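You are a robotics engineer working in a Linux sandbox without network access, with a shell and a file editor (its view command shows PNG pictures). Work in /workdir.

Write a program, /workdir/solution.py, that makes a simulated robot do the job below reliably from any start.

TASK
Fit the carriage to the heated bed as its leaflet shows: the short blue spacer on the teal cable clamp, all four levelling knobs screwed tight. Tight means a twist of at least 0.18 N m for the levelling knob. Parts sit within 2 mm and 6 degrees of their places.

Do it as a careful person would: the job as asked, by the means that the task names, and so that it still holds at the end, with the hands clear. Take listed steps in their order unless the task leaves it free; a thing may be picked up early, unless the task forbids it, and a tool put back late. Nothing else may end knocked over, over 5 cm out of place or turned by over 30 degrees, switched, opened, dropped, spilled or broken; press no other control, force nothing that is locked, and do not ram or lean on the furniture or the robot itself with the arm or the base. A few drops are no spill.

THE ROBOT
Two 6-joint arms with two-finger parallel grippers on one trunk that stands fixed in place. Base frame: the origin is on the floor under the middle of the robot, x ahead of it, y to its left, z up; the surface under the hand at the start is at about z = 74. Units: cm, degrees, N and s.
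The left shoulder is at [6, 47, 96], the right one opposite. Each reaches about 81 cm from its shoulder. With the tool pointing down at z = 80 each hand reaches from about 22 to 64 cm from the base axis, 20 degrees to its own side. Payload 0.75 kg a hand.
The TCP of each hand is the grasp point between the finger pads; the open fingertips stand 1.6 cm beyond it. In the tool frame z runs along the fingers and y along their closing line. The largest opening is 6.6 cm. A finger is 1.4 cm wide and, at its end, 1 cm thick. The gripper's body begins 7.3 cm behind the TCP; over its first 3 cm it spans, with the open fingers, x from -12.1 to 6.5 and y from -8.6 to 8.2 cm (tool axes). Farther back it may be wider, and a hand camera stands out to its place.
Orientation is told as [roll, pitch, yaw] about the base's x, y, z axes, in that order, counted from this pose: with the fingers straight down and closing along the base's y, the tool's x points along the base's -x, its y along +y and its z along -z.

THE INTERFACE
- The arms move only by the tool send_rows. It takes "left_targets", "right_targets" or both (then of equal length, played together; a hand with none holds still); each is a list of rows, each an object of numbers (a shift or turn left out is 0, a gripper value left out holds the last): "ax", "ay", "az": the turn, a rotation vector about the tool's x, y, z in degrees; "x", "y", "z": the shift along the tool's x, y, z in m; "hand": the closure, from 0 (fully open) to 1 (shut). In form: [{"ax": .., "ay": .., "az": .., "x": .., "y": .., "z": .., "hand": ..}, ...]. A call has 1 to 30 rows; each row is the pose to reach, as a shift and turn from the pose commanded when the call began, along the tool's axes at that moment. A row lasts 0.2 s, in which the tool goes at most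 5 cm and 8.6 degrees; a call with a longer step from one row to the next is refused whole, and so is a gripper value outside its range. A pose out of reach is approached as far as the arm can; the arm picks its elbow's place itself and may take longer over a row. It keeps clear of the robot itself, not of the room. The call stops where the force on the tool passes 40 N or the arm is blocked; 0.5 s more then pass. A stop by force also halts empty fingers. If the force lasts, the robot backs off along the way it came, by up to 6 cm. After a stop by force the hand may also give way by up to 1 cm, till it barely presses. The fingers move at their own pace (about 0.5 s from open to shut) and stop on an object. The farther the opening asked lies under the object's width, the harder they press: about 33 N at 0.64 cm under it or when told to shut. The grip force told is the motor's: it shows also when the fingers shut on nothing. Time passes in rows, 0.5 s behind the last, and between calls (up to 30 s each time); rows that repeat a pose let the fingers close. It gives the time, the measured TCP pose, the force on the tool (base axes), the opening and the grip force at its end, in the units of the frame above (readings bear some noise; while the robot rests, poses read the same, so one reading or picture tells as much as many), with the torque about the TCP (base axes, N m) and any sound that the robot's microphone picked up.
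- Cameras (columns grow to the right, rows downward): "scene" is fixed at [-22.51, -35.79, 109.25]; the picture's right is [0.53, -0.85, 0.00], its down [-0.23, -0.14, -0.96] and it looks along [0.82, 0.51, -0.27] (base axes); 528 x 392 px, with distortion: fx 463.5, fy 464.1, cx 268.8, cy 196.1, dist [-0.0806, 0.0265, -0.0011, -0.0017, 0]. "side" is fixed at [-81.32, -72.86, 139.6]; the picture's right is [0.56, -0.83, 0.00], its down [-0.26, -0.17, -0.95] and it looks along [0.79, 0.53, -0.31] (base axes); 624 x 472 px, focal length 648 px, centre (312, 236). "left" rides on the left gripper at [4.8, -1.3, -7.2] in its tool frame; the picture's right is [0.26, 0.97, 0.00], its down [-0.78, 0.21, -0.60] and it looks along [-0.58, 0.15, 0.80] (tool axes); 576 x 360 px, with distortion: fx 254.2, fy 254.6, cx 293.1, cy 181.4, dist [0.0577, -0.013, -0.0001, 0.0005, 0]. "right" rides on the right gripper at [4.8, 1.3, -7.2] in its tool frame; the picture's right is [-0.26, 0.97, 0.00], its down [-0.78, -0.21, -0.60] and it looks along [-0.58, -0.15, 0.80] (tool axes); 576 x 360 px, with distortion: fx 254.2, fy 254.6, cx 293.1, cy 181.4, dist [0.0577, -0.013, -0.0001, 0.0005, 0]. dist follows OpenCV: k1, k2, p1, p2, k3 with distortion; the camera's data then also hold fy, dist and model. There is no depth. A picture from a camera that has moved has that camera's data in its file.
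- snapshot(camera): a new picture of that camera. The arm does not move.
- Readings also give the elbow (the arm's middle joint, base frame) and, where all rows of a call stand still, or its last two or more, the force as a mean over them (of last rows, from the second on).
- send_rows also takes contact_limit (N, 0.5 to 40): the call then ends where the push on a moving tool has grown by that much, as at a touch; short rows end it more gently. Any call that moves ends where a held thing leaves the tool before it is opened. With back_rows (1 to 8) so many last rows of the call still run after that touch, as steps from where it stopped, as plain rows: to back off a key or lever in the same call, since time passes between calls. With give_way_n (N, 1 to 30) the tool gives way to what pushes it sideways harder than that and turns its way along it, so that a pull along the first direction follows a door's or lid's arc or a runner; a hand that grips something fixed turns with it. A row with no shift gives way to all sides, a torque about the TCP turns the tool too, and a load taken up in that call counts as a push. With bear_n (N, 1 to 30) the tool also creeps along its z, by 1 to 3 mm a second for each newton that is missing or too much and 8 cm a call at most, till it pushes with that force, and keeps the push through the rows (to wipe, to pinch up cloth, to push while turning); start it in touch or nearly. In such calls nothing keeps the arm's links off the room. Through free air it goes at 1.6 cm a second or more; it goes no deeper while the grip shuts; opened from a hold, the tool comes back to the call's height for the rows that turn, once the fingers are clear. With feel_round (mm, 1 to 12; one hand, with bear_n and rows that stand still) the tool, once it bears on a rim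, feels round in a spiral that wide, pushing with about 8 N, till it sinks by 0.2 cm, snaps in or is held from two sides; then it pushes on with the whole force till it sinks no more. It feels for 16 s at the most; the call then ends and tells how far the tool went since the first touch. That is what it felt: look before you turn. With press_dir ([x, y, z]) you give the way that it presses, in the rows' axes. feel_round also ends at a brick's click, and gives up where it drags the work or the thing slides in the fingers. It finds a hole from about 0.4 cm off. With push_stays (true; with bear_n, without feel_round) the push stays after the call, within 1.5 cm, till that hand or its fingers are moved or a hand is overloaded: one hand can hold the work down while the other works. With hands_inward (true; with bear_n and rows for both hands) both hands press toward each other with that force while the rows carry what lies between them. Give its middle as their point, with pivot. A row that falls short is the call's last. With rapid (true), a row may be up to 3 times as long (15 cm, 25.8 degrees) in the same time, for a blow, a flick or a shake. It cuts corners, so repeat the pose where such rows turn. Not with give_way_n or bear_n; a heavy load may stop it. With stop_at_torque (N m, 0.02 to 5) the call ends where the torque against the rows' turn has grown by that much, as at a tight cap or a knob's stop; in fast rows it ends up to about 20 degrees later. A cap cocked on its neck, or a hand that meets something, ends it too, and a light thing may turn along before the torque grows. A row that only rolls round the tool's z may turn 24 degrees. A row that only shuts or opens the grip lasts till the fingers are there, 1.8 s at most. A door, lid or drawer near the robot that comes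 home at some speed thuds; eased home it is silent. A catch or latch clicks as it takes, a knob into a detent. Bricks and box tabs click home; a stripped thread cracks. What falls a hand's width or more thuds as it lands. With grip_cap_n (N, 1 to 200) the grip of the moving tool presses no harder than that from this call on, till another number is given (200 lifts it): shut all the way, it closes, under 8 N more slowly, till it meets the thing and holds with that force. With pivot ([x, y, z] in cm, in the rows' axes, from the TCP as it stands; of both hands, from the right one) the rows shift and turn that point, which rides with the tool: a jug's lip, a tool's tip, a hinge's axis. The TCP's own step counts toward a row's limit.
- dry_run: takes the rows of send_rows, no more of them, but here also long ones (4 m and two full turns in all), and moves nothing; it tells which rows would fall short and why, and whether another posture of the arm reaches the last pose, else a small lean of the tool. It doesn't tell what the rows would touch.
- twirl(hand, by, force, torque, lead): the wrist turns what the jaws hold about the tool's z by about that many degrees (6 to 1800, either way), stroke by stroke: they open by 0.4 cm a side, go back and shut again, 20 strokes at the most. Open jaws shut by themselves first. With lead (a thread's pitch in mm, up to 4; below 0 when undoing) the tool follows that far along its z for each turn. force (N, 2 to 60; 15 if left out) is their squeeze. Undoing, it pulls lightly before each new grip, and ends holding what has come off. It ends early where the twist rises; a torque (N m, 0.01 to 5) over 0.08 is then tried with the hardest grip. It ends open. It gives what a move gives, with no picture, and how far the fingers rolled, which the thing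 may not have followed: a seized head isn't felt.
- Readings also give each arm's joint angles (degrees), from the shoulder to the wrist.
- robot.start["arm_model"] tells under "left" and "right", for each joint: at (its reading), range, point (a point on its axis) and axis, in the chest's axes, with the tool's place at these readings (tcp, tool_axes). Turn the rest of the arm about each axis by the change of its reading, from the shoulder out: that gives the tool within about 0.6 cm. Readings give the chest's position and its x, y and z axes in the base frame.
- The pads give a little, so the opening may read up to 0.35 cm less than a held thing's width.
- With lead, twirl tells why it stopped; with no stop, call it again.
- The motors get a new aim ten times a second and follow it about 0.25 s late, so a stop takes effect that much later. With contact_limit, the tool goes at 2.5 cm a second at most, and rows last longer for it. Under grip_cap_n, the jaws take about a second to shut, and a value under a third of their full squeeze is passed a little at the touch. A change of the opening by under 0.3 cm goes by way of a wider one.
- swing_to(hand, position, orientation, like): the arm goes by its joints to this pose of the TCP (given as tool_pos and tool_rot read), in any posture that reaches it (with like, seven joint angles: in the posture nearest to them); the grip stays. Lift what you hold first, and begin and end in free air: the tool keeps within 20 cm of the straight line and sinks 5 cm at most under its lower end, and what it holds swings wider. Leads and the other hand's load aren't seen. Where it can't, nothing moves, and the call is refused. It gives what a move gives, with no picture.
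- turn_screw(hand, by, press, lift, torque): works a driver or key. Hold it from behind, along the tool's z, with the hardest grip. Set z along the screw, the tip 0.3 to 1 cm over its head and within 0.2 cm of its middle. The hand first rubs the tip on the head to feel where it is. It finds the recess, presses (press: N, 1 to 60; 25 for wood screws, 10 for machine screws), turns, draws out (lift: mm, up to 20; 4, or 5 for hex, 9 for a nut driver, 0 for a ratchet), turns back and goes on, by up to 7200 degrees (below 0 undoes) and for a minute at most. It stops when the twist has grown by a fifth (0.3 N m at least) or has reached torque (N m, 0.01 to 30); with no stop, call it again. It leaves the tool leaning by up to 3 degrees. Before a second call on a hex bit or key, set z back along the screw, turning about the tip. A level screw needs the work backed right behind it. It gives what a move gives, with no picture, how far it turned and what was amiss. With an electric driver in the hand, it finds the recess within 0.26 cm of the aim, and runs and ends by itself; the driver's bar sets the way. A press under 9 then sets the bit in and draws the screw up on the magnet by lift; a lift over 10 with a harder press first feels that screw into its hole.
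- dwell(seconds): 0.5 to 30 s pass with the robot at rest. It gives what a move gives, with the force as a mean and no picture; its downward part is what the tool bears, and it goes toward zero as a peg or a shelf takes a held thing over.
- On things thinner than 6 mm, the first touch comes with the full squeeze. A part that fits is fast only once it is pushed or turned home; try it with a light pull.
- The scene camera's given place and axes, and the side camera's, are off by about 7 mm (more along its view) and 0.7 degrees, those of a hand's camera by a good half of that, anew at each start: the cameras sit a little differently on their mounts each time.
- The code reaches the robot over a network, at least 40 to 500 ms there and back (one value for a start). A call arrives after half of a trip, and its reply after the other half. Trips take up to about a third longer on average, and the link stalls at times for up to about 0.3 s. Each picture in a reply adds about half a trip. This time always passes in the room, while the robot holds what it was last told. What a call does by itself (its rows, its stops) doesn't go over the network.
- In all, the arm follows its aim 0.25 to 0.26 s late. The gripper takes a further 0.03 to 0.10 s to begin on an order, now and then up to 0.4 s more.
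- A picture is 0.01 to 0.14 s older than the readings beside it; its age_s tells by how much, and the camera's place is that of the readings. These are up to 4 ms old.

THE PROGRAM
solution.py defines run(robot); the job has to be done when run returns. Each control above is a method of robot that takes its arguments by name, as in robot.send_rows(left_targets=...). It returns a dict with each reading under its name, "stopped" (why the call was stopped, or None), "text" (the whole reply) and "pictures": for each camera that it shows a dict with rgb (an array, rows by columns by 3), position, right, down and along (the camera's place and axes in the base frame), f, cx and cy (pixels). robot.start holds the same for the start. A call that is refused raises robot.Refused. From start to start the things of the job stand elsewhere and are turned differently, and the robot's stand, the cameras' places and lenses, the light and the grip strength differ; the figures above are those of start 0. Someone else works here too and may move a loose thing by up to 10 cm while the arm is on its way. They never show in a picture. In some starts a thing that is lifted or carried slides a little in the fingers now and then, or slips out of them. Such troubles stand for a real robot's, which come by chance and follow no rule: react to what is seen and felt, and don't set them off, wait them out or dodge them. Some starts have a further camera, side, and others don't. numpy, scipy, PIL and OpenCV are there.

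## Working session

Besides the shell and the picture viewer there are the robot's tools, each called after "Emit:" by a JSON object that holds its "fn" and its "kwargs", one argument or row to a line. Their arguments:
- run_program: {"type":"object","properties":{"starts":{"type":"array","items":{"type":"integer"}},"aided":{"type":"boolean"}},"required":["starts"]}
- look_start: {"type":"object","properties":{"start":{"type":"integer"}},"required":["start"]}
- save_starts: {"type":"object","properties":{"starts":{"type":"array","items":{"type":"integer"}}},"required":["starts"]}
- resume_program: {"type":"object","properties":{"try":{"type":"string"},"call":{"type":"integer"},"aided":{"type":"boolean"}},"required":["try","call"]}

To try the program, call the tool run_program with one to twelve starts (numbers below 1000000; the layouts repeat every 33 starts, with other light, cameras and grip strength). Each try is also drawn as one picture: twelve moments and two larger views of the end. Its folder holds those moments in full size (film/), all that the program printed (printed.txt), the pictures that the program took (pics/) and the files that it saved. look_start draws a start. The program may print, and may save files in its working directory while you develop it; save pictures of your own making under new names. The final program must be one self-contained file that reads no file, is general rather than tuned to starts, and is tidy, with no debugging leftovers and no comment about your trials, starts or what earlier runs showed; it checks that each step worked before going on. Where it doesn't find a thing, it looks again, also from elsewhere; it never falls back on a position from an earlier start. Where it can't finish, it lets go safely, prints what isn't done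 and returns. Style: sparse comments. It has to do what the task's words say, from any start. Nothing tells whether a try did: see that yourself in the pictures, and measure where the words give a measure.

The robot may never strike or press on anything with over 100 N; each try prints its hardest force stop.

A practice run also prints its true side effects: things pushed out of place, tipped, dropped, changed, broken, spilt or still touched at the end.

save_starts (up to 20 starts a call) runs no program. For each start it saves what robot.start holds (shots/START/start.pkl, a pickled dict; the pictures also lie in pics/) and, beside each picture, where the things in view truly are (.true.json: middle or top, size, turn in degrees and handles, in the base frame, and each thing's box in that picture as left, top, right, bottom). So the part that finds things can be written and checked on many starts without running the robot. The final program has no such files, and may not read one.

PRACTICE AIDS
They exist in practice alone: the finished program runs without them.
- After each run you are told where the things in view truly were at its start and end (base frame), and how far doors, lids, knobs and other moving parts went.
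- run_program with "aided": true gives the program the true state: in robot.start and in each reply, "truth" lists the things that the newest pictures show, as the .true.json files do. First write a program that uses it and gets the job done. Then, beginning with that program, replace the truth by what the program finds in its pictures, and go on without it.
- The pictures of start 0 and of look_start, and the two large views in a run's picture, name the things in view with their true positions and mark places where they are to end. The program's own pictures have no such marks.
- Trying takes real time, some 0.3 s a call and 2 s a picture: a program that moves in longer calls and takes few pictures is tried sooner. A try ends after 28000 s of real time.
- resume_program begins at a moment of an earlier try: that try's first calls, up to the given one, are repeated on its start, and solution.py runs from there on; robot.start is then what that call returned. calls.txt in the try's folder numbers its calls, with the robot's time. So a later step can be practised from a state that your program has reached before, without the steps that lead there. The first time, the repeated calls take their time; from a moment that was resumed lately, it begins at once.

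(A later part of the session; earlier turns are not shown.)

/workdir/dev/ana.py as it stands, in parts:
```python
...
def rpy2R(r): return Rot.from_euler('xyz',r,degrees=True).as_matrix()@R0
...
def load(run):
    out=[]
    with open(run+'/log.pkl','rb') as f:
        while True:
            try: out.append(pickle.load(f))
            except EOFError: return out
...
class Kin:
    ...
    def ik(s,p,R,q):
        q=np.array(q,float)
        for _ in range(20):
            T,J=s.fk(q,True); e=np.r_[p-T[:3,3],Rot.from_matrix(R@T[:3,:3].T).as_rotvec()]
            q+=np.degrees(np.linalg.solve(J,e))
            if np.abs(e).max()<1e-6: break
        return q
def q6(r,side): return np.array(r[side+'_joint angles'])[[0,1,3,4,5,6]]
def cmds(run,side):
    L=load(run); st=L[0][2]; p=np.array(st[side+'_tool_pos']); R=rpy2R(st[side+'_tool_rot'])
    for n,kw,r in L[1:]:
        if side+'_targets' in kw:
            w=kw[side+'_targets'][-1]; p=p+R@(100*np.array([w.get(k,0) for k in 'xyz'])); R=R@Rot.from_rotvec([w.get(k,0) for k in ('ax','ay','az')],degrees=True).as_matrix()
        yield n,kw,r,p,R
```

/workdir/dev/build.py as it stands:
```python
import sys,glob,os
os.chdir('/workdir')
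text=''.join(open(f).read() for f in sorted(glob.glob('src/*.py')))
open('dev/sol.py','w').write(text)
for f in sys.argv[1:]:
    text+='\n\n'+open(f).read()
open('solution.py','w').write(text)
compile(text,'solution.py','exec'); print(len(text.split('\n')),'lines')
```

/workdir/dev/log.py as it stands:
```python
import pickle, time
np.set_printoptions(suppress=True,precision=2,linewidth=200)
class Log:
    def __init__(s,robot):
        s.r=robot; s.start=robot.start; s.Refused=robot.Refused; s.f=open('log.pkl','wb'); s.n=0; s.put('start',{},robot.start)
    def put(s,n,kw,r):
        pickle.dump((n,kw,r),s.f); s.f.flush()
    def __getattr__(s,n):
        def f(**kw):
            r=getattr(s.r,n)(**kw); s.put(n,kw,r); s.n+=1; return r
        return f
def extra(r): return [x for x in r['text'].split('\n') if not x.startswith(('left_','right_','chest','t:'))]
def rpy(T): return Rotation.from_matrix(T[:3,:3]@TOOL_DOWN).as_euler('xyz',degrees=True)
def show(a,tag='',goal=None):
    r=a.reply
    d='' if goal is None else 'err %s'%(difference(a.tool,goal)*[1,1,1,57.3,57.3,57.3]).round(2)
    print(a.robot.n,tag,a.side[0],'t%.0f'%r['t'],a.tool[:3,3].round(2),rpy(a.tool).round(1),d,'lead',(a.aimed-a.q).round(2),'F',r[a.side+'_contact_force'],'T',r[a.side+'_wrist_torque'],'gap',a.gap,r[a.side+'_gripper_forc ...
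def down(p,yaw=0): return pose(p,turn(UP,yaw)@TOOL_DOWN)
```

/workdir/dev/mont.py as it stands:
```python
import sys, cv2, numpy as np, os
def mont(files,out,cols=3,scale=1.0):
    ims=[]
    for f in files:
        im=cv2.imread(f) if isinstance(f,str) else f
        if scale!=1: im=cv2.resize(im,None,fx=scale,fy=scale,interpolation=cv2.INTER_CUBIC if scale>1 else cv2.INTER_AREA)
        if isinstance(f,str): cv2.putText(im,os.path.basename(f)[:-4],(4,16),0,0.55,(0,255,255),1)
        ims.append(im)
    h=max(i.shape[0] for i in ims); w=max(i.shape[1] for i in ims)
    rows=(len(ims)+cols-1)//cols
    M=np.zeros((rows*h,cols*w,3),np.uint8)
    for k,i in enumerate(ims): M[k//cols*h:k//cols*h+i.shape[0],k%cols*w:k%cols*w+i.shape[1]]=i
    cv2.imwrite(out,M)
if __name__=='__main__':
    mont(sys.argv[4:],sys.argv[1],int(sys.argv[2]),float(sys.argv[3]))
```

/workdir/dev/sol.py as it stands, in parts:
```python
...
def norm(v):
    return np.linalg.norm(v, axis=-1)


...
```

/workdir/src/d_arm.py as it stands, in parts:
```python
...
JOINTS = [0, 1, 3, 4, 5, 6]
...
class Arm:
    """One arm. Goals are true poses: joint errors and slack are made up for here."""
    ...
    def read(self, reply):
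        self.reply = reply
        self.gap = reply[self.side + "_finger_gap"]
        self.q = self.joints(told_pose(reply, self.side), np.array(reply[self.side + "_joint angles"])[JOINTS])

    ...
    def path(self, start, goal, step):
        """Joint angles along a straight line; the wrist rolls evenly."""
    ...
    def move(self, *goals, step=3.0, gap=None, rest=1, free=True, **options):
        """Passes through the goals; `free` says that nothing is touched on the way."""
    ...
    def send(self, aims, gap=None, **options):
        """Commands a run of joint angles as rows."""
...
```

```bash
cd /workdir; cat > tmp/j.py <<'E'
import sys; sys.path.insert(0,'dev')
from ana import *
run=sys.argv[1]; side=sys.argv[2]
L=load(run); K=Kin(L[0][2],side); q=q6(L[0][2],side)
for n,kw,r,p,R in cmds(run,side):
    if side+'_tool_pos' not in r or (n=='send_rows' and side+'_targets' not in kw): continue
    qr=q6(r,side); q=K.ik(np.array(r[side+'_tool_pos']),rpy2R(r[side+'_tool_rot']),qr); c=K.ik(p,R,q)
    print('%5.1f'%r['t'],'cmd',c,'q',q,'lead',c-q,'q-read',q-qr, r[side+'_elbow'])
E
python3 tmp/j.py runs/006_start0 right; python3 tmp/j.py runs/005_start0 left | head -30; python3 - <<'E'
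import pickle
s=pickle.load(open('/workdir/shots/0/start.pkl','rb'))
print({k:(v if k!='rgb' else 0) for k,v in s['pictures']['left'].items()})
E
```

```text
  3.5 cmd [ 38.94  -2.78 103.35  -0.11  77.9   38.9 ] q [ 38.92  -2.07 103.31   0.15  77.67  38.95] lead [ 0.02 -0.71  0.03 -0.26  0.23 -0.05] q-read [ 0.02 -0.07  0.01  0.05 -0.03 -0.05] [9.87, -44.07, 126.13]
  5.0 cmd [ 39.45  -0.4  102.34  -0.23  78.66  39.06] q [ 39.12  -1.55 103.32   0.12  78.06  38.95] lead [ 0.34  1.16 -0.98 -0.35  0.61  0.1 ] q-read [ 0.02 -0.05  0.02 -0.08 -0.04  0.05] [10.04, -43.84, 126.23]
  6.5 cmd [ 39.29   0.17 101.77  -0.29  78.87  39.07] q [ 39.09  -1.13 102.85   0.19  78.19  38.92] lead [ 0.2   1.31 -1.08 -0.48  0.68  0.15] q-read [-0.01 -0.13  0.05 -0.01 -0.01  0.02] [10.07, -43.52, 126.14]
  8.0 cmd [ 39.48   0.29 101.69  -0.4   78.92  39.37] q [ 39.13  -1.02 102.74   0.11  78.26  38.97] lead [ 0.35  1.31 -1.04 -0.5   0.67  0.4 ] q-read [ 0.03 -0.12  0.04 -0.09  0.06  0.07] [10.07, -43.52, 126.14]
 10.5 cmd [39.69 35.86 72.53 -0.42 72.55 39.56] q [39.51 35.03 73.22  0.13 72.22 39.23] lead [ 0.18  0.83 -0.68 -0.56  0.33  0.33] q-read [ 0.01 -0.07  0.12  0.03  0.02 -0.07] [22.92, -33.06, 117.22]
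 12.0 cmd [39.24 33.55 73.87 -0.52 72.15 39.35] q [39.44 35.02 73.32 -0.11 72.32 39.24] lead [-0.2  -1.46  0.55 -0.41 -0.17  0.11] q-read [-0.06 -0.08  0.12 -0.01 -0.08 -0.06] [22.92, -33.06, 117.22]
 13.5 cmd [39.15 33.11 74.11 -0.04 71.74 39.36] q [39.16 34.61 73.72  0.44 72.02 39.28] lead [-0.   -1.5   0.39 -0.48 -0.29  0.08] q-read [-0.04  0.01  0.02  0.04  0.02 -0.02] [23.14, -33.09, 117.4]
 15.0 cmd [39.59 33.07 72.86 -0.47 71.64 39.4 ] q [39.4  34.53 73.08 -0.06 71.85 39.28] lead [ 0.19 -1.46 -0.22 -0.41 -0.2   0.12] q-read [-0.   -0.07  0.08 -0.06 -0.05 -0.02] [23.02, -33.24, 117.14]
 16.5 cmd [39.26 35.38 74.16 -0.37 71.9  39.4 ] q [39.38 34.49 74.03 -0.   71.79 39.24] lead [-0.12  0.89  0.13 -0.37  0.11  0.15] q-read [-0.02 -0.11  0.13 -0.   -0.11 -0.06] [23.02, -33.24, 117.14]
 18.1 cmd [39.23 38.44 76.6  -0.41 65.89 39.36] q [39.4  37.63 76.22 -0.09 66.53 39.3 ] lead [-0.17  0.81  0.38 -0.33 -0.64  0.07] q-read [-0.   -0.07  0.02 -0.09  0.03 -0.  ] [23.42, -32.16, 116.16]
 19.6 cmd [39.19 36.07 76.72 -0.34 65.54 39.42] q [39.26 37.53 76.55 -0.03 65.73 39.23] lead [-0.07 -1.46  0.16 -0.32 -0.19  0.18] q-read [-0.04 -0.07  0.15 -0.03 -0.17  0.03] [23.42, -32.16, 116.16]
 21.1 cmd [39.54 38.39 75.87 -0.3  66.35 39.35] q [39.43 37.6  76.56  0.01 66.01 39.38] lead [ 0.12  0.78 -0.68 -0.31  0.34 -0.03] q-read [ 0.03 -0.1   0.16  0.01 -0.09 -0.02] [23.42, -32.16, 116.16]
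 22.6 cmd [39.22 36.09 75.71 -0.35 66.44 39.5 ] q [39.33 37.41 76.34 -0.04 66.21 39.41] lead [-0.11 -1.32 -0.62 -0.31  0.23  0.1 ] q-read [ 0.03 -0.09  0.14 -0.04 -0.09  0.01] [23.93, -32.29, 116.05]
 24.1 cmd [39.34 38.41 76.11 -0.29 65.77 39.53] q [39.26 37.54 76.22 -0.01 65.91 39.23] lead [ 0.08  0.87 -0.11 -0.28 -0.15  0.3 ] q-read [-0.04 -0.06  0.02 -0.01  0.01  0.03] [23.93, -32.29, 116.05]
  5.0 cmd [43.55 44.74 51.27  0.03 84.03 43.5 ] q [43.33 44.04 52.45  0.11 83.48 43.28] lead [ 0.22  0.7  -1.18 -0.07  0.55  0.23] q-read [ 0.03  0.04 -0.15  0.01  0.08 -0.02] [24.18, 29.58, 113.66]
  6.3 cmd [43.55 47.74 57.3   0.03 74.99 43.5 ] q [43.35 47.52 56.67  0.12 75.5  43.28] lead [ 0.2   0.22  0.64 -0.08 -0.51  0.22] q-read [ 0.05  0.02 -0.03  0.02  0.1  -0.02] [24.86, 28.98, 111.3]
  8.8 cmd [43.55 47.74 57.3   0.03 74.99 43.5 ] q [43.36 47.58 56.96  0.12 75.15 43.29] lead [ 0.19  0.16  0.34 -0.08 -0.15  0.21] q-read [-0.04 -0.02  0.06  0.02 -0.05 -0.01] [25.09, 28.93, 111.93]
 13.2 cmd [43.55 47.74 57.3   0.03 74.99 43.5 ] q [43.4  47.73 56.97  0.11 75.13 43.34] lead [ 0.14  0.01  0.33 -0.08 -0.13  0.16] q-read [ 0.    0.03 -0.03  0.01  0.03  0.04] [25.09, 28.93, 111.93]
 14.2 cmd [43.47 47.92 56.96  0.03 75.16 43.43] q [43.43 47.77 56.94  0.04 75.19 43.38] lead [ 0.04  0.16  0.02 -0.   -0.03  0.05] q-read [ 0.03  0.07 -0.06 -0.06  0.09  0.08] [25.09, 28.93, 111.93]
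 15.9 cmd [43.4  48.11 56.6   0.03 75.32 43.36] q [43.39 47.92 56.78  0.04 75.19 43.34] lead [ 0.02  0.18 -0.17 -0.    0.13  0.02] q-read [-0.01 -0.08 -0.02 -0.06 -0.01  0.04] [24.92, 29.17, 111.79]
 17.6 cmd [43.33 48.29 56.25  0.03 75.49 43.28] q [43.39 48.21 56.22  0.04 75.47 43.34] lead [-0.06  0.09  0.03 -0.    0.02 -0.06] q-read [-0.01  0.01 -0.08 -0.06 -0.03  0.04] [25.28, 28.81, 111.45]
 19.2 cmd [43.19 48.67 55.53  0.03 75.83 43.14] q [43.27 48.47 55.66  0.04 75.77 43.32] lead [-0.08  0.2  -0.13 -0.    0.07 -0.18] q-read [ 0.07 -0.03 -0.04 -0.06 -0.03  0.02] [25.04, 28.98, 111.41]
 20.9 cmd [43.05 49.05 54.8   0.03 76.18 43.  ] q [43.13 48.85 54.82  0.04 76.22 43.18] lead [-0.08  0.2  -0.02 -0.   -0.03 -0.18] q-read [ 0.03  0.05 -0.18 -0.06  0.12  0.08] [25.37, 29.03, 111.05]
 22.6 cmd [42.84 49.64 53.68  0.03 76.72 42.79] q [43.03 49.49 53.85  0.04 76.56 43.08] lead [-0.19  0.15 -0.17 -0.    0.16 -0.29] q-read [ 0.03 -0.01  0.05 -0.06 -0.04  0.08] [25.63, 29.04, 110.8]
 24.2 cmd [42.91 49.44 54.06  0.03 76.54 42.86] q [42.99 49.54 53.73  0.04 76.63 43.04] lead [-0.08 -0.1   0.33 -0.   -0.09 -0.18] q-read [-0.01 -0.06  0.03 -0.06  0.03  0.04] [25.63, 29.04, 110.8]
 25.9 cmd [42.98 49.25 54.43  0.03 76.36 42.93] q [42.98 49.55 53.73  0.04 76.61 43.03] lead [ 0.   -0.3   0.7  -0.   -0.25 -0.1 ] q-read [-0.02 -0.05  0.03 -0.06  0.01  0.03] [25.63, 29.04, 110.8]
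 27.5 cmd [43.05 49.05 54.8   0.03 76.18 43.  ] q [42.98 49.62 53.88  0.03 76.68 43.04] lead [ 0.07 -0.57  0.93  0.   -0.5  -0.04] q-read [-0.02  0.02 -0.12 -0.07  0.08  0.04] [25.63, 29.04, 110.8]
 29.2 cmd [43.19 48.67 55.53  0.03 75.83 43.14] q [42.99 49.59 54.61  0.09 76.34 42.93] lead [ 0.2  -0.92  0.92 -0.05 -0.51  0.21] q-read [-0.01 -0.01  0.01 -0.01  0.04 -0.07] [25.63, 29.04, 110.8]
 30.8 cmd [43.33 48.29 56.25  0.03 75.49 43.28] q [43.08 49.58 55.39  0.07 75.99 43.02] lead [ 0.25 -1.29  0.86 -0.04 -0.5   0.26] q-read [-0.02 -0.02 -0.01 -0.03 -0.01  0.02] [25.63, 29.04, 110.8]
 32.4 cmd [43.55 47.74 57.3   0.03 74.99 43.5 ] q [43.27 49.47 56.45  0.06 75.47 43.21] lead [ 0.27 -1.73  0.86 -0.03 -0.47  0.29] q-read [ 0.07 -0.03  0.05 -0.04 -0.03  0.01] [25.41, 28.76, 110.96]
 34.1 cmd [43.47 47.57 57.63  0.03 74.84 43.42] q [43.3  49.51 56.54  0.06 75.47 43.24] lead [ 0.17 -1.94  1.09 -0.03 -0.63  0.18] q-read [ 0.    0.01 -0.06  0.06 -0.03  0.04] [25.36, 28.62, 111.09]
 35.8 cmd [43.39 47.4  57.96  0.03 74.68 43.35] q [43.3  49.41 57.42  0.05 74.97 43.23] lead [ 0.1  -2.01  0.54 -0.02 -0.29  0.11] q-read [-0.    0.01  0.02  0.05 -0.03  0.03] [25.36, 28.62, 111.09]
 37.4 cmd [43.32 47.23 58.28  0.03 74.53 43.27] q [43.31 49.43 57.58  0.05 74.93 43.25] lead [ 0.01 -2.21  0.7  -0.01 -0.41  0.03] q-read [ 0.01  0.03 -0.12  0.05  0.03  0.05] [25.36, 28.62, 111.09]
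 39.0 cmd [43.17 46.89 58.92  0.03 74.23 43.12] q [43.24 49.21 58.24  0.04 74.64 43.27] lead [-0.07 -2.32  0.68 -0.01 -0.42 -0.15] q-read [ 0.04  0.11 -0.16  0.04  0.14  0.07] [25.31, 28.64, 111.11]
 40.7 cmd [43.01 46.56 59.55  0.03 73.93 42.97] q [43.09 48.58 59.3   0.04 74.07 43.13] lead [-0.08 -2.02  0.25 -0.01 -0.14 -0.16] q-read [-0.01 -0.12  0.1   0.04 -0.13  0.03] [25.61, 28.84, 111.19]
 42.3 cmd [42.78 46.07 60.47  0.03 73.49 42.74] q [42.87 48.29 59.85  0.03 73.95 42.91] lead [-0.09 -2.22  0.63  0.   -0.46 -0.17] q-read [-0.03  0.09 -0.05  0.03  0.05  0.01] [25.17, 29.22, 111.48]
 44.0 cmd [42.86 46.23 60.17  0.03 73.64 42.81] q [42.86 48.19 59.99  0.04 73.76 42.89] lead [ 0.   -1.96  0.18 -0.   -0.13 -0.08] q-read [-0.04 -0.01  0.09  0.04 -0.04 -0.01] [25.41, 29.42, 111.54]
 45.6 cmd [42.94 46.4  59.86  0.03 73.78 42.89] q [42.85 48.2  59.78  0.04 73.97 42.89] lead [ 0.08 -1.8   0.08 -0.   -0.19  0.  ] q-read [ 0.05 -0.   -0.12  0.04  0.17 -0.01] [25.41, 29.42, 111.54]
 47.3 cmd [43.01 46.56 59.55  0.03 73.93 42.97] q [42.86 48.11 59.76  0.05 73.79 42.9 ] lead [ 0.15 -1.55 -0.21 -0.01  0.13  0.07] q-read [-0.04  0.01  0.06  0.05 -0.01 -0.  ] [25.41, 29.42, 111.54]
 48.9 cmd [43.17 46.89 58.92  0.03 74.23 43.12] q [43.01 48.07 59.11 -0.01 74.13 42.97] lead [ 0.16 -1.18 -0.19  0.05  0.1   0.15] q-read [ 0.01 -0.03  0.01 -0.01  0.03  0.07] [25.18, 29.18, 111.75]
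 50.5 cmd [43.32 47.23 58.28  0.03 74.53 43.27] q [43.12 48.07 58.71 -0.   74.25 43.08] lead [ 0.2  -0.84 -0.43  0.03  0.28  0.19] q-read [ 0.02 -0.03  0.01 -0.    0.05  0.08] [25.09, 29.0, 111.7]
 52.2 cmd [43.55 47.74 57.3   0.03 74.99 43.5 ] q [43.35 48.18 57.19  0.02 75.08 43.31] lead [ 0.2  -0.44  0.11  0.01 -0.09  0.19] q-read [ 0.05  0.08 -0.21  0.02  0.18  0.01] [25.09, 29.03, 111.65]
 53.9 cmd [43.55 47.67 57.23  0.03 75.13 43.5 ] q [43.35 48.14 57.18  0.1  75.08 43.28] lead [ 0.2  -0.47  0.06 -0.06  0.05  0.22] q-read [-0.05  0.04 -0.02  0.1  -0.02 -0.02] [25.09, 29.03, 111.65]
 55.5 cmd [43.55 47.61 57.16  0.03 75.27 43.5 ] q [43.4  48.08 57.15  0.02 75.23 43.36] lead [ 0.14 -0.47  0.01  0.01  0.04  0.14] q-read [ 0.   -0.02  0.05  0.02 -0.07  0.06] [25.09, 29.03, 111.65]
{'position': array([ 29.23,  27.1 , 114.75]), 'right': array([-0.2552,  0.9669,  0.0066]), 'down': array([0.7816, 0.2022, 0.5901]), 'along': array([ 0.5692,  0.1557, -0.8073]), 'f': 254.2, 'cx': 293.1, 'cy': 181.4, 'fy': 254.6, 'dist': array([ 0.0577, -0.013 , -0.0001,  0.0005,  0.    ]), 'model': 'radial', 'age_s': 0.028, 'rgb': 0}
```

```bash
cd /workdir; cat > dev/exp2.py <<'E'
def run(robot):
    robot=Log(robot)
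    L=Arm(robot,'left'); R=Arm(robot,'right')
    R.move(down((33,-25,100)))
    L.move(down((48,15,92))); L.move(down((48,15,88)),rest=4)
    out=[]
    def step(tag,q,n=1,rest=0):
        L.send(list(np.linspace(L.aimed,q,n+1)[1:])+[q]*rest); out.append((tag,L.reply['t'],q.copy(),L.q.copy(),np.array(L.reply['left_joint angles'])[JOINTS],L.reply['left_tool_pos']))
    for j,d,N in ((2,.1,24),(1,.15,26),(0,.05,18),(4,.07,18),(3,.07,14)):
        q=L.aimed.copy()
        for s in [-1]*N+[1]*N:
            q=q.copy(); q[j]+=s*d; step('j%d'%j,q)
    pickle.dump(out,open('out.pkl','wb'))
    r=robot.swing_to(hand='left',position=[45,22,82],orientation=[0,0,0]); L.read(r); show(L,'swing')
    r=robot.swing_to(hand='left',position=[45,22,86],orientation=[0,0,0]); L.read(r); show(L,'swing')
    r=robot.swing_to(hand='left',position=[45,22,80],orientation=[0,0,0]); L.read(r); show(L,'swing')
    def raw(tag,rows,**kw):
        L.read(robot.send_rows(left_targets=rows,**kw)); show(L,tag)
    raw('shut',[{'hand':1}]*3)
    raw('bear',[{}]*15,bear_n=5)
    raw('hold',[{}]*5)
    raw('up2',[{'z':-.02}]*4)
    raw('up2',[{'z':-.02}]*4)
    raw('dn2',[{'z':.02}]*4)
    raw('limit',[{'z':.003*k} for k in range(1,15)],contact_limit=8)
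    raw('hold',[{}]*5)
    raw('up4',[{'z':-.04}]*4)
    raw('dn2',[{'z':.02}]*4)
    for k in range(8): raw('dn.5',[{'z':.005}]*3)
    raw('up4',[{'z':-.04}]*4)
    raw('up4',[{'z':-.04}]*4)
    L.read(robot.twirl(hand='left',by=360,lead=0.7)); show(L,'twirl')
E
sed -i "s/def show(a,tag='',goal=None):/def show(a,tag='',goal=None):/; s/print(a.robot.n,tag,a.side\[0\],'t%.0f'%r\['t'\]/print(a.robot.n,tag,a.side[0],'t%.0f'%r['t']/; s/if not x.startswith(('left_','right_','chest','t:'))/if not x.startswith(('left_','right_','chest','t:')) and 'allow a turn' not in x/" dev/log.py
python3 dev/build.py dev/log.py dev/exp2.py
```

```text
640 lines
```

Emit:
{"fn": "run_program", "kwargs": {
  "starts": [0]
}}

```text
start 0: the program ran to its end; ended at 269 s after 227 calls; force stops 0; side effects: none; picture: runs/007_start0/film.png
truly, at the start (base frame, cm): tall spacer middle [64.5, 18.8, 75.7], turned 18.0 degrees; tall spacer middle [59.0, 7.3, 75.7], turned 90.0 degrees; tall spacer middle [52.0, 18.9, 75.7], turned 91.0 degrees; short spacer middle [55.0, 29.6, 75.4], turned -34.0 degrees; bed carriage middle [40.6, -15.4, 76.7], turned 117.0 degrees; levelling knob middle [48.8, 38.3, 75.5], turned 53.0 degrees; levelling knob middle [57.0, 35.1, 75.5], turned -138.0 degrees; levelling knob middle [70.0, 32.5, 74.8], turned -86.0 degrees; levelling knob middle [36.2, 35.1, 75.5], turned -125.0 degrees; heated bed middle [46.9, 5.5, 76.5], turned -90.0 degrees; heated bed kit board middle [49.0, 5.5, 74.9], turned -90.0 degrees
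truly, at the end (base frame, cm): tall spacer middle [64.5, 18.8, 75.7], turned 18.0 degrees; tall spacer middle [59.0, 7.3, 75.7], turned 90.0 degrees; tall spacer middle [52.0, 18.9, 75.7], turned 91.0 degrees; short spacer middle [55.0, 29.6, 75.4], turned -34.0 degrees; bed carriage middle [40.6, -15.4, 76.7], turned 117.0 degrees; levelling knob middle [48.8, 38.3, 75.5], turned 53.0 degrees; levelling knob middle [57.0, 35.1, 75.5], turned -138.0 degrees; levelling knob middle [70.0, 32.5, 74.8], turned -86.0 degrees; levelling knob middle [36.2, 35.1, 75.5], turned -125.0 degrees; heated bed middle [46.9, 5.5, 76.5], turned -90.0 degrees; heated bed kit board middle [49.0, 5.5, 74.9], turned -90.0 degrees; heated bed leaflet middle [82.8, 3.5, 87.3], turned -102.0 degrees
stopped in row 7 (left hand): the force on the tool changed by as much as was asked; the commanded pose now lies on the row's line, as far along as the tool got"]
214 hold l t248 [44.62 22.24 76.33] [0.5 0.9 0. ]  lead [  4.9    1.29 -26.7   -0.27  24.8    4.7 ] F [1.1, -0.8, 0.2] T [-0.05, -0.04, 0.01] gap 0.01 23.3  
215 up4 l t250 [44.01 22.57 79.1 ] [ 1.4  2.3 -0. ]  lead [  4.83   4.71 -26.73  -0.26  19.74   4.65] F [-0.4, 1.4, -5.7] T [-0.13, -0.19, -0.01] gap 0.01 23.9  
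216 dn2 l t251 [44.64 22.17 79.01] [0.3 0.5 0. ]  lead [  4.82   4.62 -26.71  -0.21  21.92   4.57] F [-1.3, 0.7, 3.5] T [0.13, 0.23, 0.01] gap 0.01 23.4  
217 dn.5 l t253 [44.68 22.14 78.46] [ 0.3  0.5 -0. ]  lead [  4.81   3.91 -26.66  -0.21  22.58   4.57] F [-1.8, 1.2, 3.8] T [0.13, 0.24, 0.01] gap 0.01 23.4  
218 dn.5 l t254 [44.68 22.16 77.9 ] [0.4 0.6 0. ]  lead [  4.82   3.2  -26.63  -0.17  23.12   4.56] F [-2.9, 1.0, 3.5] T [0.11, 0.25, 0.01] gap 0.01 23.6  
219 dn.5 l t256 [44.72 22.15 77.33] [ 0.3  0.6 -0. ]  lead [  4.87   2.49 -26.63  -0.28  23.88   4.68] F [-2.3, 1.3, 2.8] T [0.16, 0.24, 0.01] gap 0.01 23.6  
220 dn.5 l t257 [44.73 22.12 76.9 ] [ 0.3  0.5 -0. ]  lead [  4.82   1.98 -26.67  -0.21  24.52   4.58] F [-1.7, 0.2, 2.5] T [0.14, 0.27, 0.02] gap 0.01 23.7  
221 dn.5 l t259 [44.76 22.14 76.43] [ 0.3  0.4 -0. ]  lead [  4.84   1.43 -26.73  -0.14  25.22   4.56] F [0.2, -0.2, 2.7] T [0.15, 0.25, 0.04] gap 0.01 23.7  
222 dn.5 l t260 [44.78 22.15 76.32] [0.2 0.4 0. ]  lead [  4.9    1.31 -26.76  -0.25  25.42   4.69] F [-3.3, 1.4, 12.5] T [0.28, 0.25, 0.06] gap 0.01 23.8  
223 dn.5 l t262 [44.79 22.15 76.31] [0.2 0.3 0.1]  lead [  4.89   1.32 -26.82  -0.18  25.55   4.53] F [-5.1, 3.5, 18.2] T [0.33, 0.3, 0.09] gap 0.01 23.3  
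224 dn.5 l t263 [44.81 22.14 76.3 ] [0.2 0.3 0.2]  lead [  4.89   1.28 -26.75  -0.18  25.53   4.43] F [-14.4, 8.5, 26.1] T [0.36, 0.29, 0.08] gap 0.01 23.5  
225 up4 l t265 [44.16 22.52 77.15] [1.4 2.2 0.2]  lead [  4.86   2.24 -26.63  -0.21  22.19   4.45] F [-0.1, 0.6, -5.2] T [-0.15, -0.22, -0.01] gap 0.01 23.5  
226 up4 l t266 [44.32 22.42 81.08] [1.5 2.3 0.1]  lead [  4.85   6.33 -25.16  -0.17  16.5    4.51] F [-0.9, -0.6, -4.5] T [-0.16, -0.17, -0.01] gap 0.01 23.3  
227 twirl l t269 [44.38 22.36 81.2 ] [1.4 2.2 0.2]  lead [  4.84   6.41 -25.02  -0.21  16.42   4.42] F [-0.7, 0.5, -4.5] T [-0.14, -0.19, 0.05] gap 0.01 23.1 the jaws are shut, and hold nothing ['fingers rolled: 0.0', 'strokes: 0', 'stopped: the jaws are shut, and hold nothing']
```

```bash
cd /workdir; cut -c1-420 runs/007_start0/printed.txt | head -11; python3 -c "import matplotlib; print(matplotlib.__version__)"; python3 - <<'E'
import pickle,numpy as np
np.set_printoptions(suppress=True,precision=2,linewidth=220)
o=pickle.load(open('runs/007_start0/out.pkl','rb'))
for tag in ('j2','j1','j0','j4','j3'):
    j=int(tag[1]); a=[x for x in o if x[0]==tag]
    c=np.array([x[2][j] for x in a]); q=np.array([(x[3][j]+x[4][j])/2 for x in a])
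    print(tag); print(' cmd',c-c[0]); print(' q',q-c[0]); print(' lead',c-q)
    p=np.array([x[5] for x in a]); print(' step mm',(np.linalg.norm(np.diff(p,axis=0),axis=1)*10).round(1))
E
```

```text
204 swing l t228 [44.42 22.3  80.08] [ 1.3  2.  -0. ]  lead [  4.79   5.22 -25.38  -0.17  18.18   4.55] F [8.8, -6.2, -2.9] T [0.15, 0.17, 0.03] gap 6.6 0.0  
205 swing l t230 [44.32 22.36 83.72] [1.6 2.5 0. ]  lead [  4.79   8.81 -23.76  -0.19  12.4    4.57] F [0.3, 0.5, -4.9] T [-0.14, -0.15, 0.02] gap 6.6 0.1  
206 swing l t231 [44.87 22.02 79.84] [ 0.4  0.6 -0. ]  lead [  4.8    5.06 -25.58  -0.17  20.22   4.54] F [0.8, -2.0, 2.7] T [0.14, 0.2, 0.0] gap 6.6 0.2  
207 shut l t233 [44.78 22.08 79.59] [ 0.4  0.7 -0. ]  lead [  4.83   4.9  -25.87  -0.23  20.58   4.6 ] F [-2.9, 1.8, 1.9] T [0.0, -0.08, -0.01] gap 0.01 23.5  
208 bear l t237 [44.91 22.02 76.29] [0.1 0.2 0. ]  lead [  4.84   1.12 -26.46  -0.22  25.53   4.61] F [-2.8, 1.2, 15.5] T [0.28, 0.26, 0.05] gap 0.01 23.3  
209 hold l t239 [44.92 22.02 76.29] [ 0.1  0.2 -0. ]  lead [  4.85   1.11 -26.43  -0.22  25.52   4.62] F [-2.2, 2.0, 15.5] T [0.26, 0.16, 0.02] gap 0.01 23.4  
210 up2 l t240 [44.44 22.32 76.35] [ 0.9  1.5 -0. ]  lead [  4.85   1.22 -26.53  -0.25  23.98   4.65] F [5.3, -4.2, -4.3] T [-0.15, -0.22, 0.0] gap 0.01 23.4  
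211 up2 l t242 [44.26 22.43 78.04] [ 1.2  1.9 -0. ]  lead [  4.83   3.3  -26.52  -0.2   21.38   4.61] F [4.9, -4.0, -5.1] T [-0.13, -0.19, -0.01] gap 0.01 23.1  
212 dn2 l t244 [44.76 22.13 77.77] [ 0.2  0.4 -0. ]  lead [  4.87   3.07 -26.68  -0.24  23.58   4.65] F [0.7, -0.6, 3.4] T [0.13, 0.22, 0.0] gap 0.01 23.2  
213 limit l t246 [44.62 22.24 76.33] [0.5 0.8 0. ]  lead [  4.87   1.33 -26.78  -0.2   24.93   4.63] F [-2.6, 1.2, -0.6] T [-0.13, -0.16, -0.02] gap 0.01 23.6 stopped in row 7 (left hand): the force on the tool changed by as much as was asked; the commanded pose now lies on the row's line, as far along as the tool got ["stopped in row 7 (left hand): the force on the tool changed by as much as was asked; the commanded
214 hold l t248 [44.62 22.24 76.33] [0.5 0.9 0. ]  lead [  4.9    1.29 -26.7   -0.27  24.8    4.7 ] F [1.1, -0.8, 0.2] T [-0.05, -0.04, 0.01] gap 0.01 23.3  
j2
 cmd [ 0.  -0.1 -0.2 -0.3 -0.4 -0.5 -0.6 -0.7 -0.8 -0.9 -1.  -1.1 -1.2 -1.3 -1.4 -1.5 -1.6 -1.7 -1.8 -1.9 -2.  -2.1 -2.2 -2.3 -2.2 -2.1 -2.  -1.9 -1.8 -1.7 -1.6 -1.5 -1.4 -1.3 -1.2 -1.1 -1.  -0.9 -0.8 -0.7 -0.6 -0.5 -0.4
 -0.3 -0.2 -0.1  0.   0.1]
 q [-0.24 -0.29 -0.41 -0.44 -0.58 -0.84 -0.79 -0.91 -1.06 -1.26 -1.45 -1.54 -1.66 -1.94 -1.96 -2.03 -2.05 -2.06 -2.06 -2.17 -2.26 -2.43 -2.4  -2.43 -2.46 -2.49 -2.49 -2.51 -2.47 -2.26 -2.23 -2.17 -2.15 -1.72 -1.72 -1.68
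 -1.74 -1.25 -1.28 -1.25 -1.21 -1.07 -0.83 -0.8  -0.49 -0.52 -0.48 -0.34]
 lead [0.24 0.19 0.21 0.14 0.18 0.34 0.19 0.21 0.26 0.36 0.45 0.44 0.46 0.64 0.56 0.53 0.45 0.36 0.26 0.27 0.26 0.33 0.2  0.13 0.26 0.39 0.49 0.61 0.67 0.56 0.63 0.67 0.75 0.42 0.52 0.58 0.74 0.35 0.48 0.55 0.61 0.57 0.43
 0.5  0.29 0.42 0.48 0.44]
 step mm [0.3 1.2 0.2 1.  1.  0.1 0.3 0.5 1.4 1.1 0.4 0.7 1.1 0.1 0.1 0.8 0.1 0.1 0.9 0.5 0.9 0.1 0.2 0.2 0.2 0.  0.1 0.2 1.8 0.2 0.4 0.3 2.4 0.1 0.2 0.3 3.  0.1 0.2 0.2 1.3 1.5 0.2 1.9 0.4 0.2 0.5]
j1
 cmd [ 0.   -0.15 -0.3  -0.45 -0.6  -0.75 -0.9  -1.05 -1.2  -1.35 -1.5  -1.65 -1.8  -1.95 -2.1  -2.25 -2.4  -2.55 -2.7  -2.85 -3.   -3.15 -3.3  -3.45 -3.6  -3.75 -3.6  -3.45 -3.3  -3.15 -3.   -2.85 -2.7  -2.55 -2.4  -2.25
 -2.1  -1.95 -1.8  -1.65 -1.5  -1.35 -1.2  -1.05 -0.9  -0.75 -0.6  -0.45 -0.3  -0.15  0.    0.15]
 q [ 0.66  0.67  0.69  0.64  0.64  0.64  0.59  0.54  0.58  0.55  0.49  0.46  0.3   0.18  0.06 -0.2  -0.42 -0.45 -0.65 -0.66 -0.73 -1.03 -1.04 -1.11 -1.56 -1.55 -1.61 -1.62 -1.66 -1.67 -1.72 -1.73 -1.74 -1.76 -1.75 -1.75
 -1.73 -1.71 -1.71 -1.74 -1.67 -1.66 -1.64 -1.57 -0.92 -0.94 -0.93 -0.73 -0.64 -0.37 -0.09 -0.03]
 lead [-0.66 -0.82 -0.99 -1.09 -1.24 -1.39 -1.49 -1.59 -1.78 -1.9  -1.99 -2.11 -2.1  -2.13 -2.16 -2.05 -1.98 -2.1  -2.05 -2.19 -2.27 -2.12 -2.26 -2.34 -2.04 -2.2  -1.99 -1.83 -1.64 -1.48 -1.28 -1.12 -0.96 -0.79 -0.65 -0.5
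 -0.37 -0.24 -0.09  0.09  0.17  0.31  0.44  0.52  0.02  0.19  0.33  0.28  0.34  0.22  0.09  0.18]
 step mm [0.1 0.3 0.5 0.  0.2 0.5 0.6 0.3 0.1 0.2 0.9 1.1 0.3 1.3 2.1 2.2 0.3 1.7 0.5 1.2 3.1 0.6 1.4 4.5 0.5 0.5 0.3 0.4 1.5 0.3 0.2 1.  0.4 0.1 0.5 1.  0.1 0.2 0.3 1.3 0.1 0.3 1.2 5.1 0.6 0.6 2.  1.1 1.8 2.4 0.6]
j0
 cmd [ 0.   -0.05 -0.1  -0.15 -0.2  -0.25 -0.3  -0.35 -0.4  -0.45 -0.5  -0.55 -0.6  -0.65 -0.7  -0.75 -0.8  -0.85 -0.8  -0.75 -0.7  -0.65 -0.6  -0.55 -0.5  -0.45 -0.4  -0.35 -0.3  -0.25 -0.2  -0.15 -0.1  -0.05  0.    0.05]
 q [ 0.01 -0.    0.01 -0.1  -0.11 -0.11 -0.16 -0.27 -0.27 -0.31 -0.36 -0.38 -0.4  -0.48 -0.51 -0.56 -0.59 -0.69 -0.71 -0.71 -0.71 -0.71 -0.7  -0.7  -0.58 -0.52 -0.4  -0.39 -0.4  -0.39 -0.3  -0.27 -0.19 -0.08 -0.02  0.03]
 lead [-0.01 -0.05 -0.11 -0.05 -0.09 -0.14 -0.14 -0.08 -0.13 -0.14 -0.14 -0.17 -0.2  -0.17 -0.19 -0.19 -0.21 -0.16 -0.09 -0.04  0.01  0.06  0.1   0.15  0.08  0.07 -0.    0.04  0.1   0.14  0.1   0.12  0.09  0.03  0.02  0.02]
 step mm [0.3 0.6 1.5 1.7 0.1 0.1 1.1 0.1 0.6 0.2 0.5 0.4 0.6 0.5 0.2 0.6 0.9 0.4 0.1 0.2 0.1 0.2 0.2 1.2 0.2 1.1 0.1 0.1 0.2 0.7 0.7 0.6 1.1 0.2 0.7]
j4
 cmd [ 0.   -0.07 -0.14 -0.21 -0.28 -0.35 -0.42 -0.49 -0.56 -0.63 -0.7  -0.77 -0.84 -0.91 -0.98 -1.05 -1.12 -1.19 -1.12 -1.05 -0.98 -0.91 -0.84 -0.77 -0.7  -0.63 -0.56 -0.49 -0.42 -0.35 -0.28 -0.21 -0.14 -0.07  0.    0.07]
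 q [ 0.38  0.37  0.44  0.2   0.16  0.14  0.1   0.1   0.07  0.08  0.02 -0.06 -0.05 -0.07 -0.14 -0.91 -1.09 -1.05 -1.06 -1.06 -1.07 -0.87 -0.86 -0.86 -0.84 -0.81 -0.55 -0.54 -0.55 -0.5  -0.32 -0.27 -0.27  0.19  0.16  0.18]
 lead [-0.38 -0.44 -0.58 -0.41 -0.44 -0.49 -0.52 -0.59 -0.63 -0.71 -0.72 -0.71 -0.79 -0.84 -0.84 -0.14 -0.03 -0.14 -0.06  0.01  0.09 -0.04  0.02  0.09  0.14  0.18 -0.01  0.05  0.13  0.15  0.04  0.06  0.13 -0.26 -0.16 -0.11]
 step mm [0.4 0.2 0.9 0.4 0.2 0.4 0.1 0.3 0.1 0.1 0.3 0.1 0.3 0.1 2.1 0.8 0.1 0.1 0.1 0.1 0.7 0.1 0.1 0.1 0.1 0.5 0.1 0.1 0.  1.1 0.1 0.1 1.3 0.2 0.1]
j3
 cmd [ 0.   -0.07 -0.14 -0.21 -0.28 -0.35 -0.42 -0.49 -0.56 -0.63 -0.7  -0.77 -0.84 -0.91 -0.84 -0.77 -0.7  -0.63 -0.56 -0.49 -0.42 -0.35 -0.28 -0.21 -0.14 -0.07 -0.    0.07]
 q [ 0.05  0.01  0.01  0.01  0.01  0.01 -0.5  -0.55 -0.55 -0.55 -0.55 -0.55 -0.55 -1.06 -1.06 -1.1  -1.1  -0.68 -0.64 -0.64 -0.64 -0.64 -0.64 -0.64 -0.26 -0.26 -0.26 -0.21]
 lead [-0.05 -0.08 -0.15 -0.22 -0.29 -0.36  0.08  0.06 -0.01 -0.08 -0.15 -0.22 -0.29  0.15  0.22  0.33  0.4   0.05  0.08  0.15  0.22  0.29  0.36  0.43  0.12  0.19  0.26  0.28]
 step mm [0.1 0.1 0.1 0.1 0.1 1.7 0.2 0.2 0.  0.1 0.  0.2 1.9 0.8 0.3 0.2 1.3 0.  0.1 0.  0.  0.1 0.3 1.4 0.1 0.1 0.2]Traceback (most recent call last):
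  File "<string>", line 1, in <module>
    import matplotlib; print(matplotlib.__version__)
    ^^^^^^^^^^^^^^^^^
ModuleNotFoundError: No module named 'matplotlib'
```

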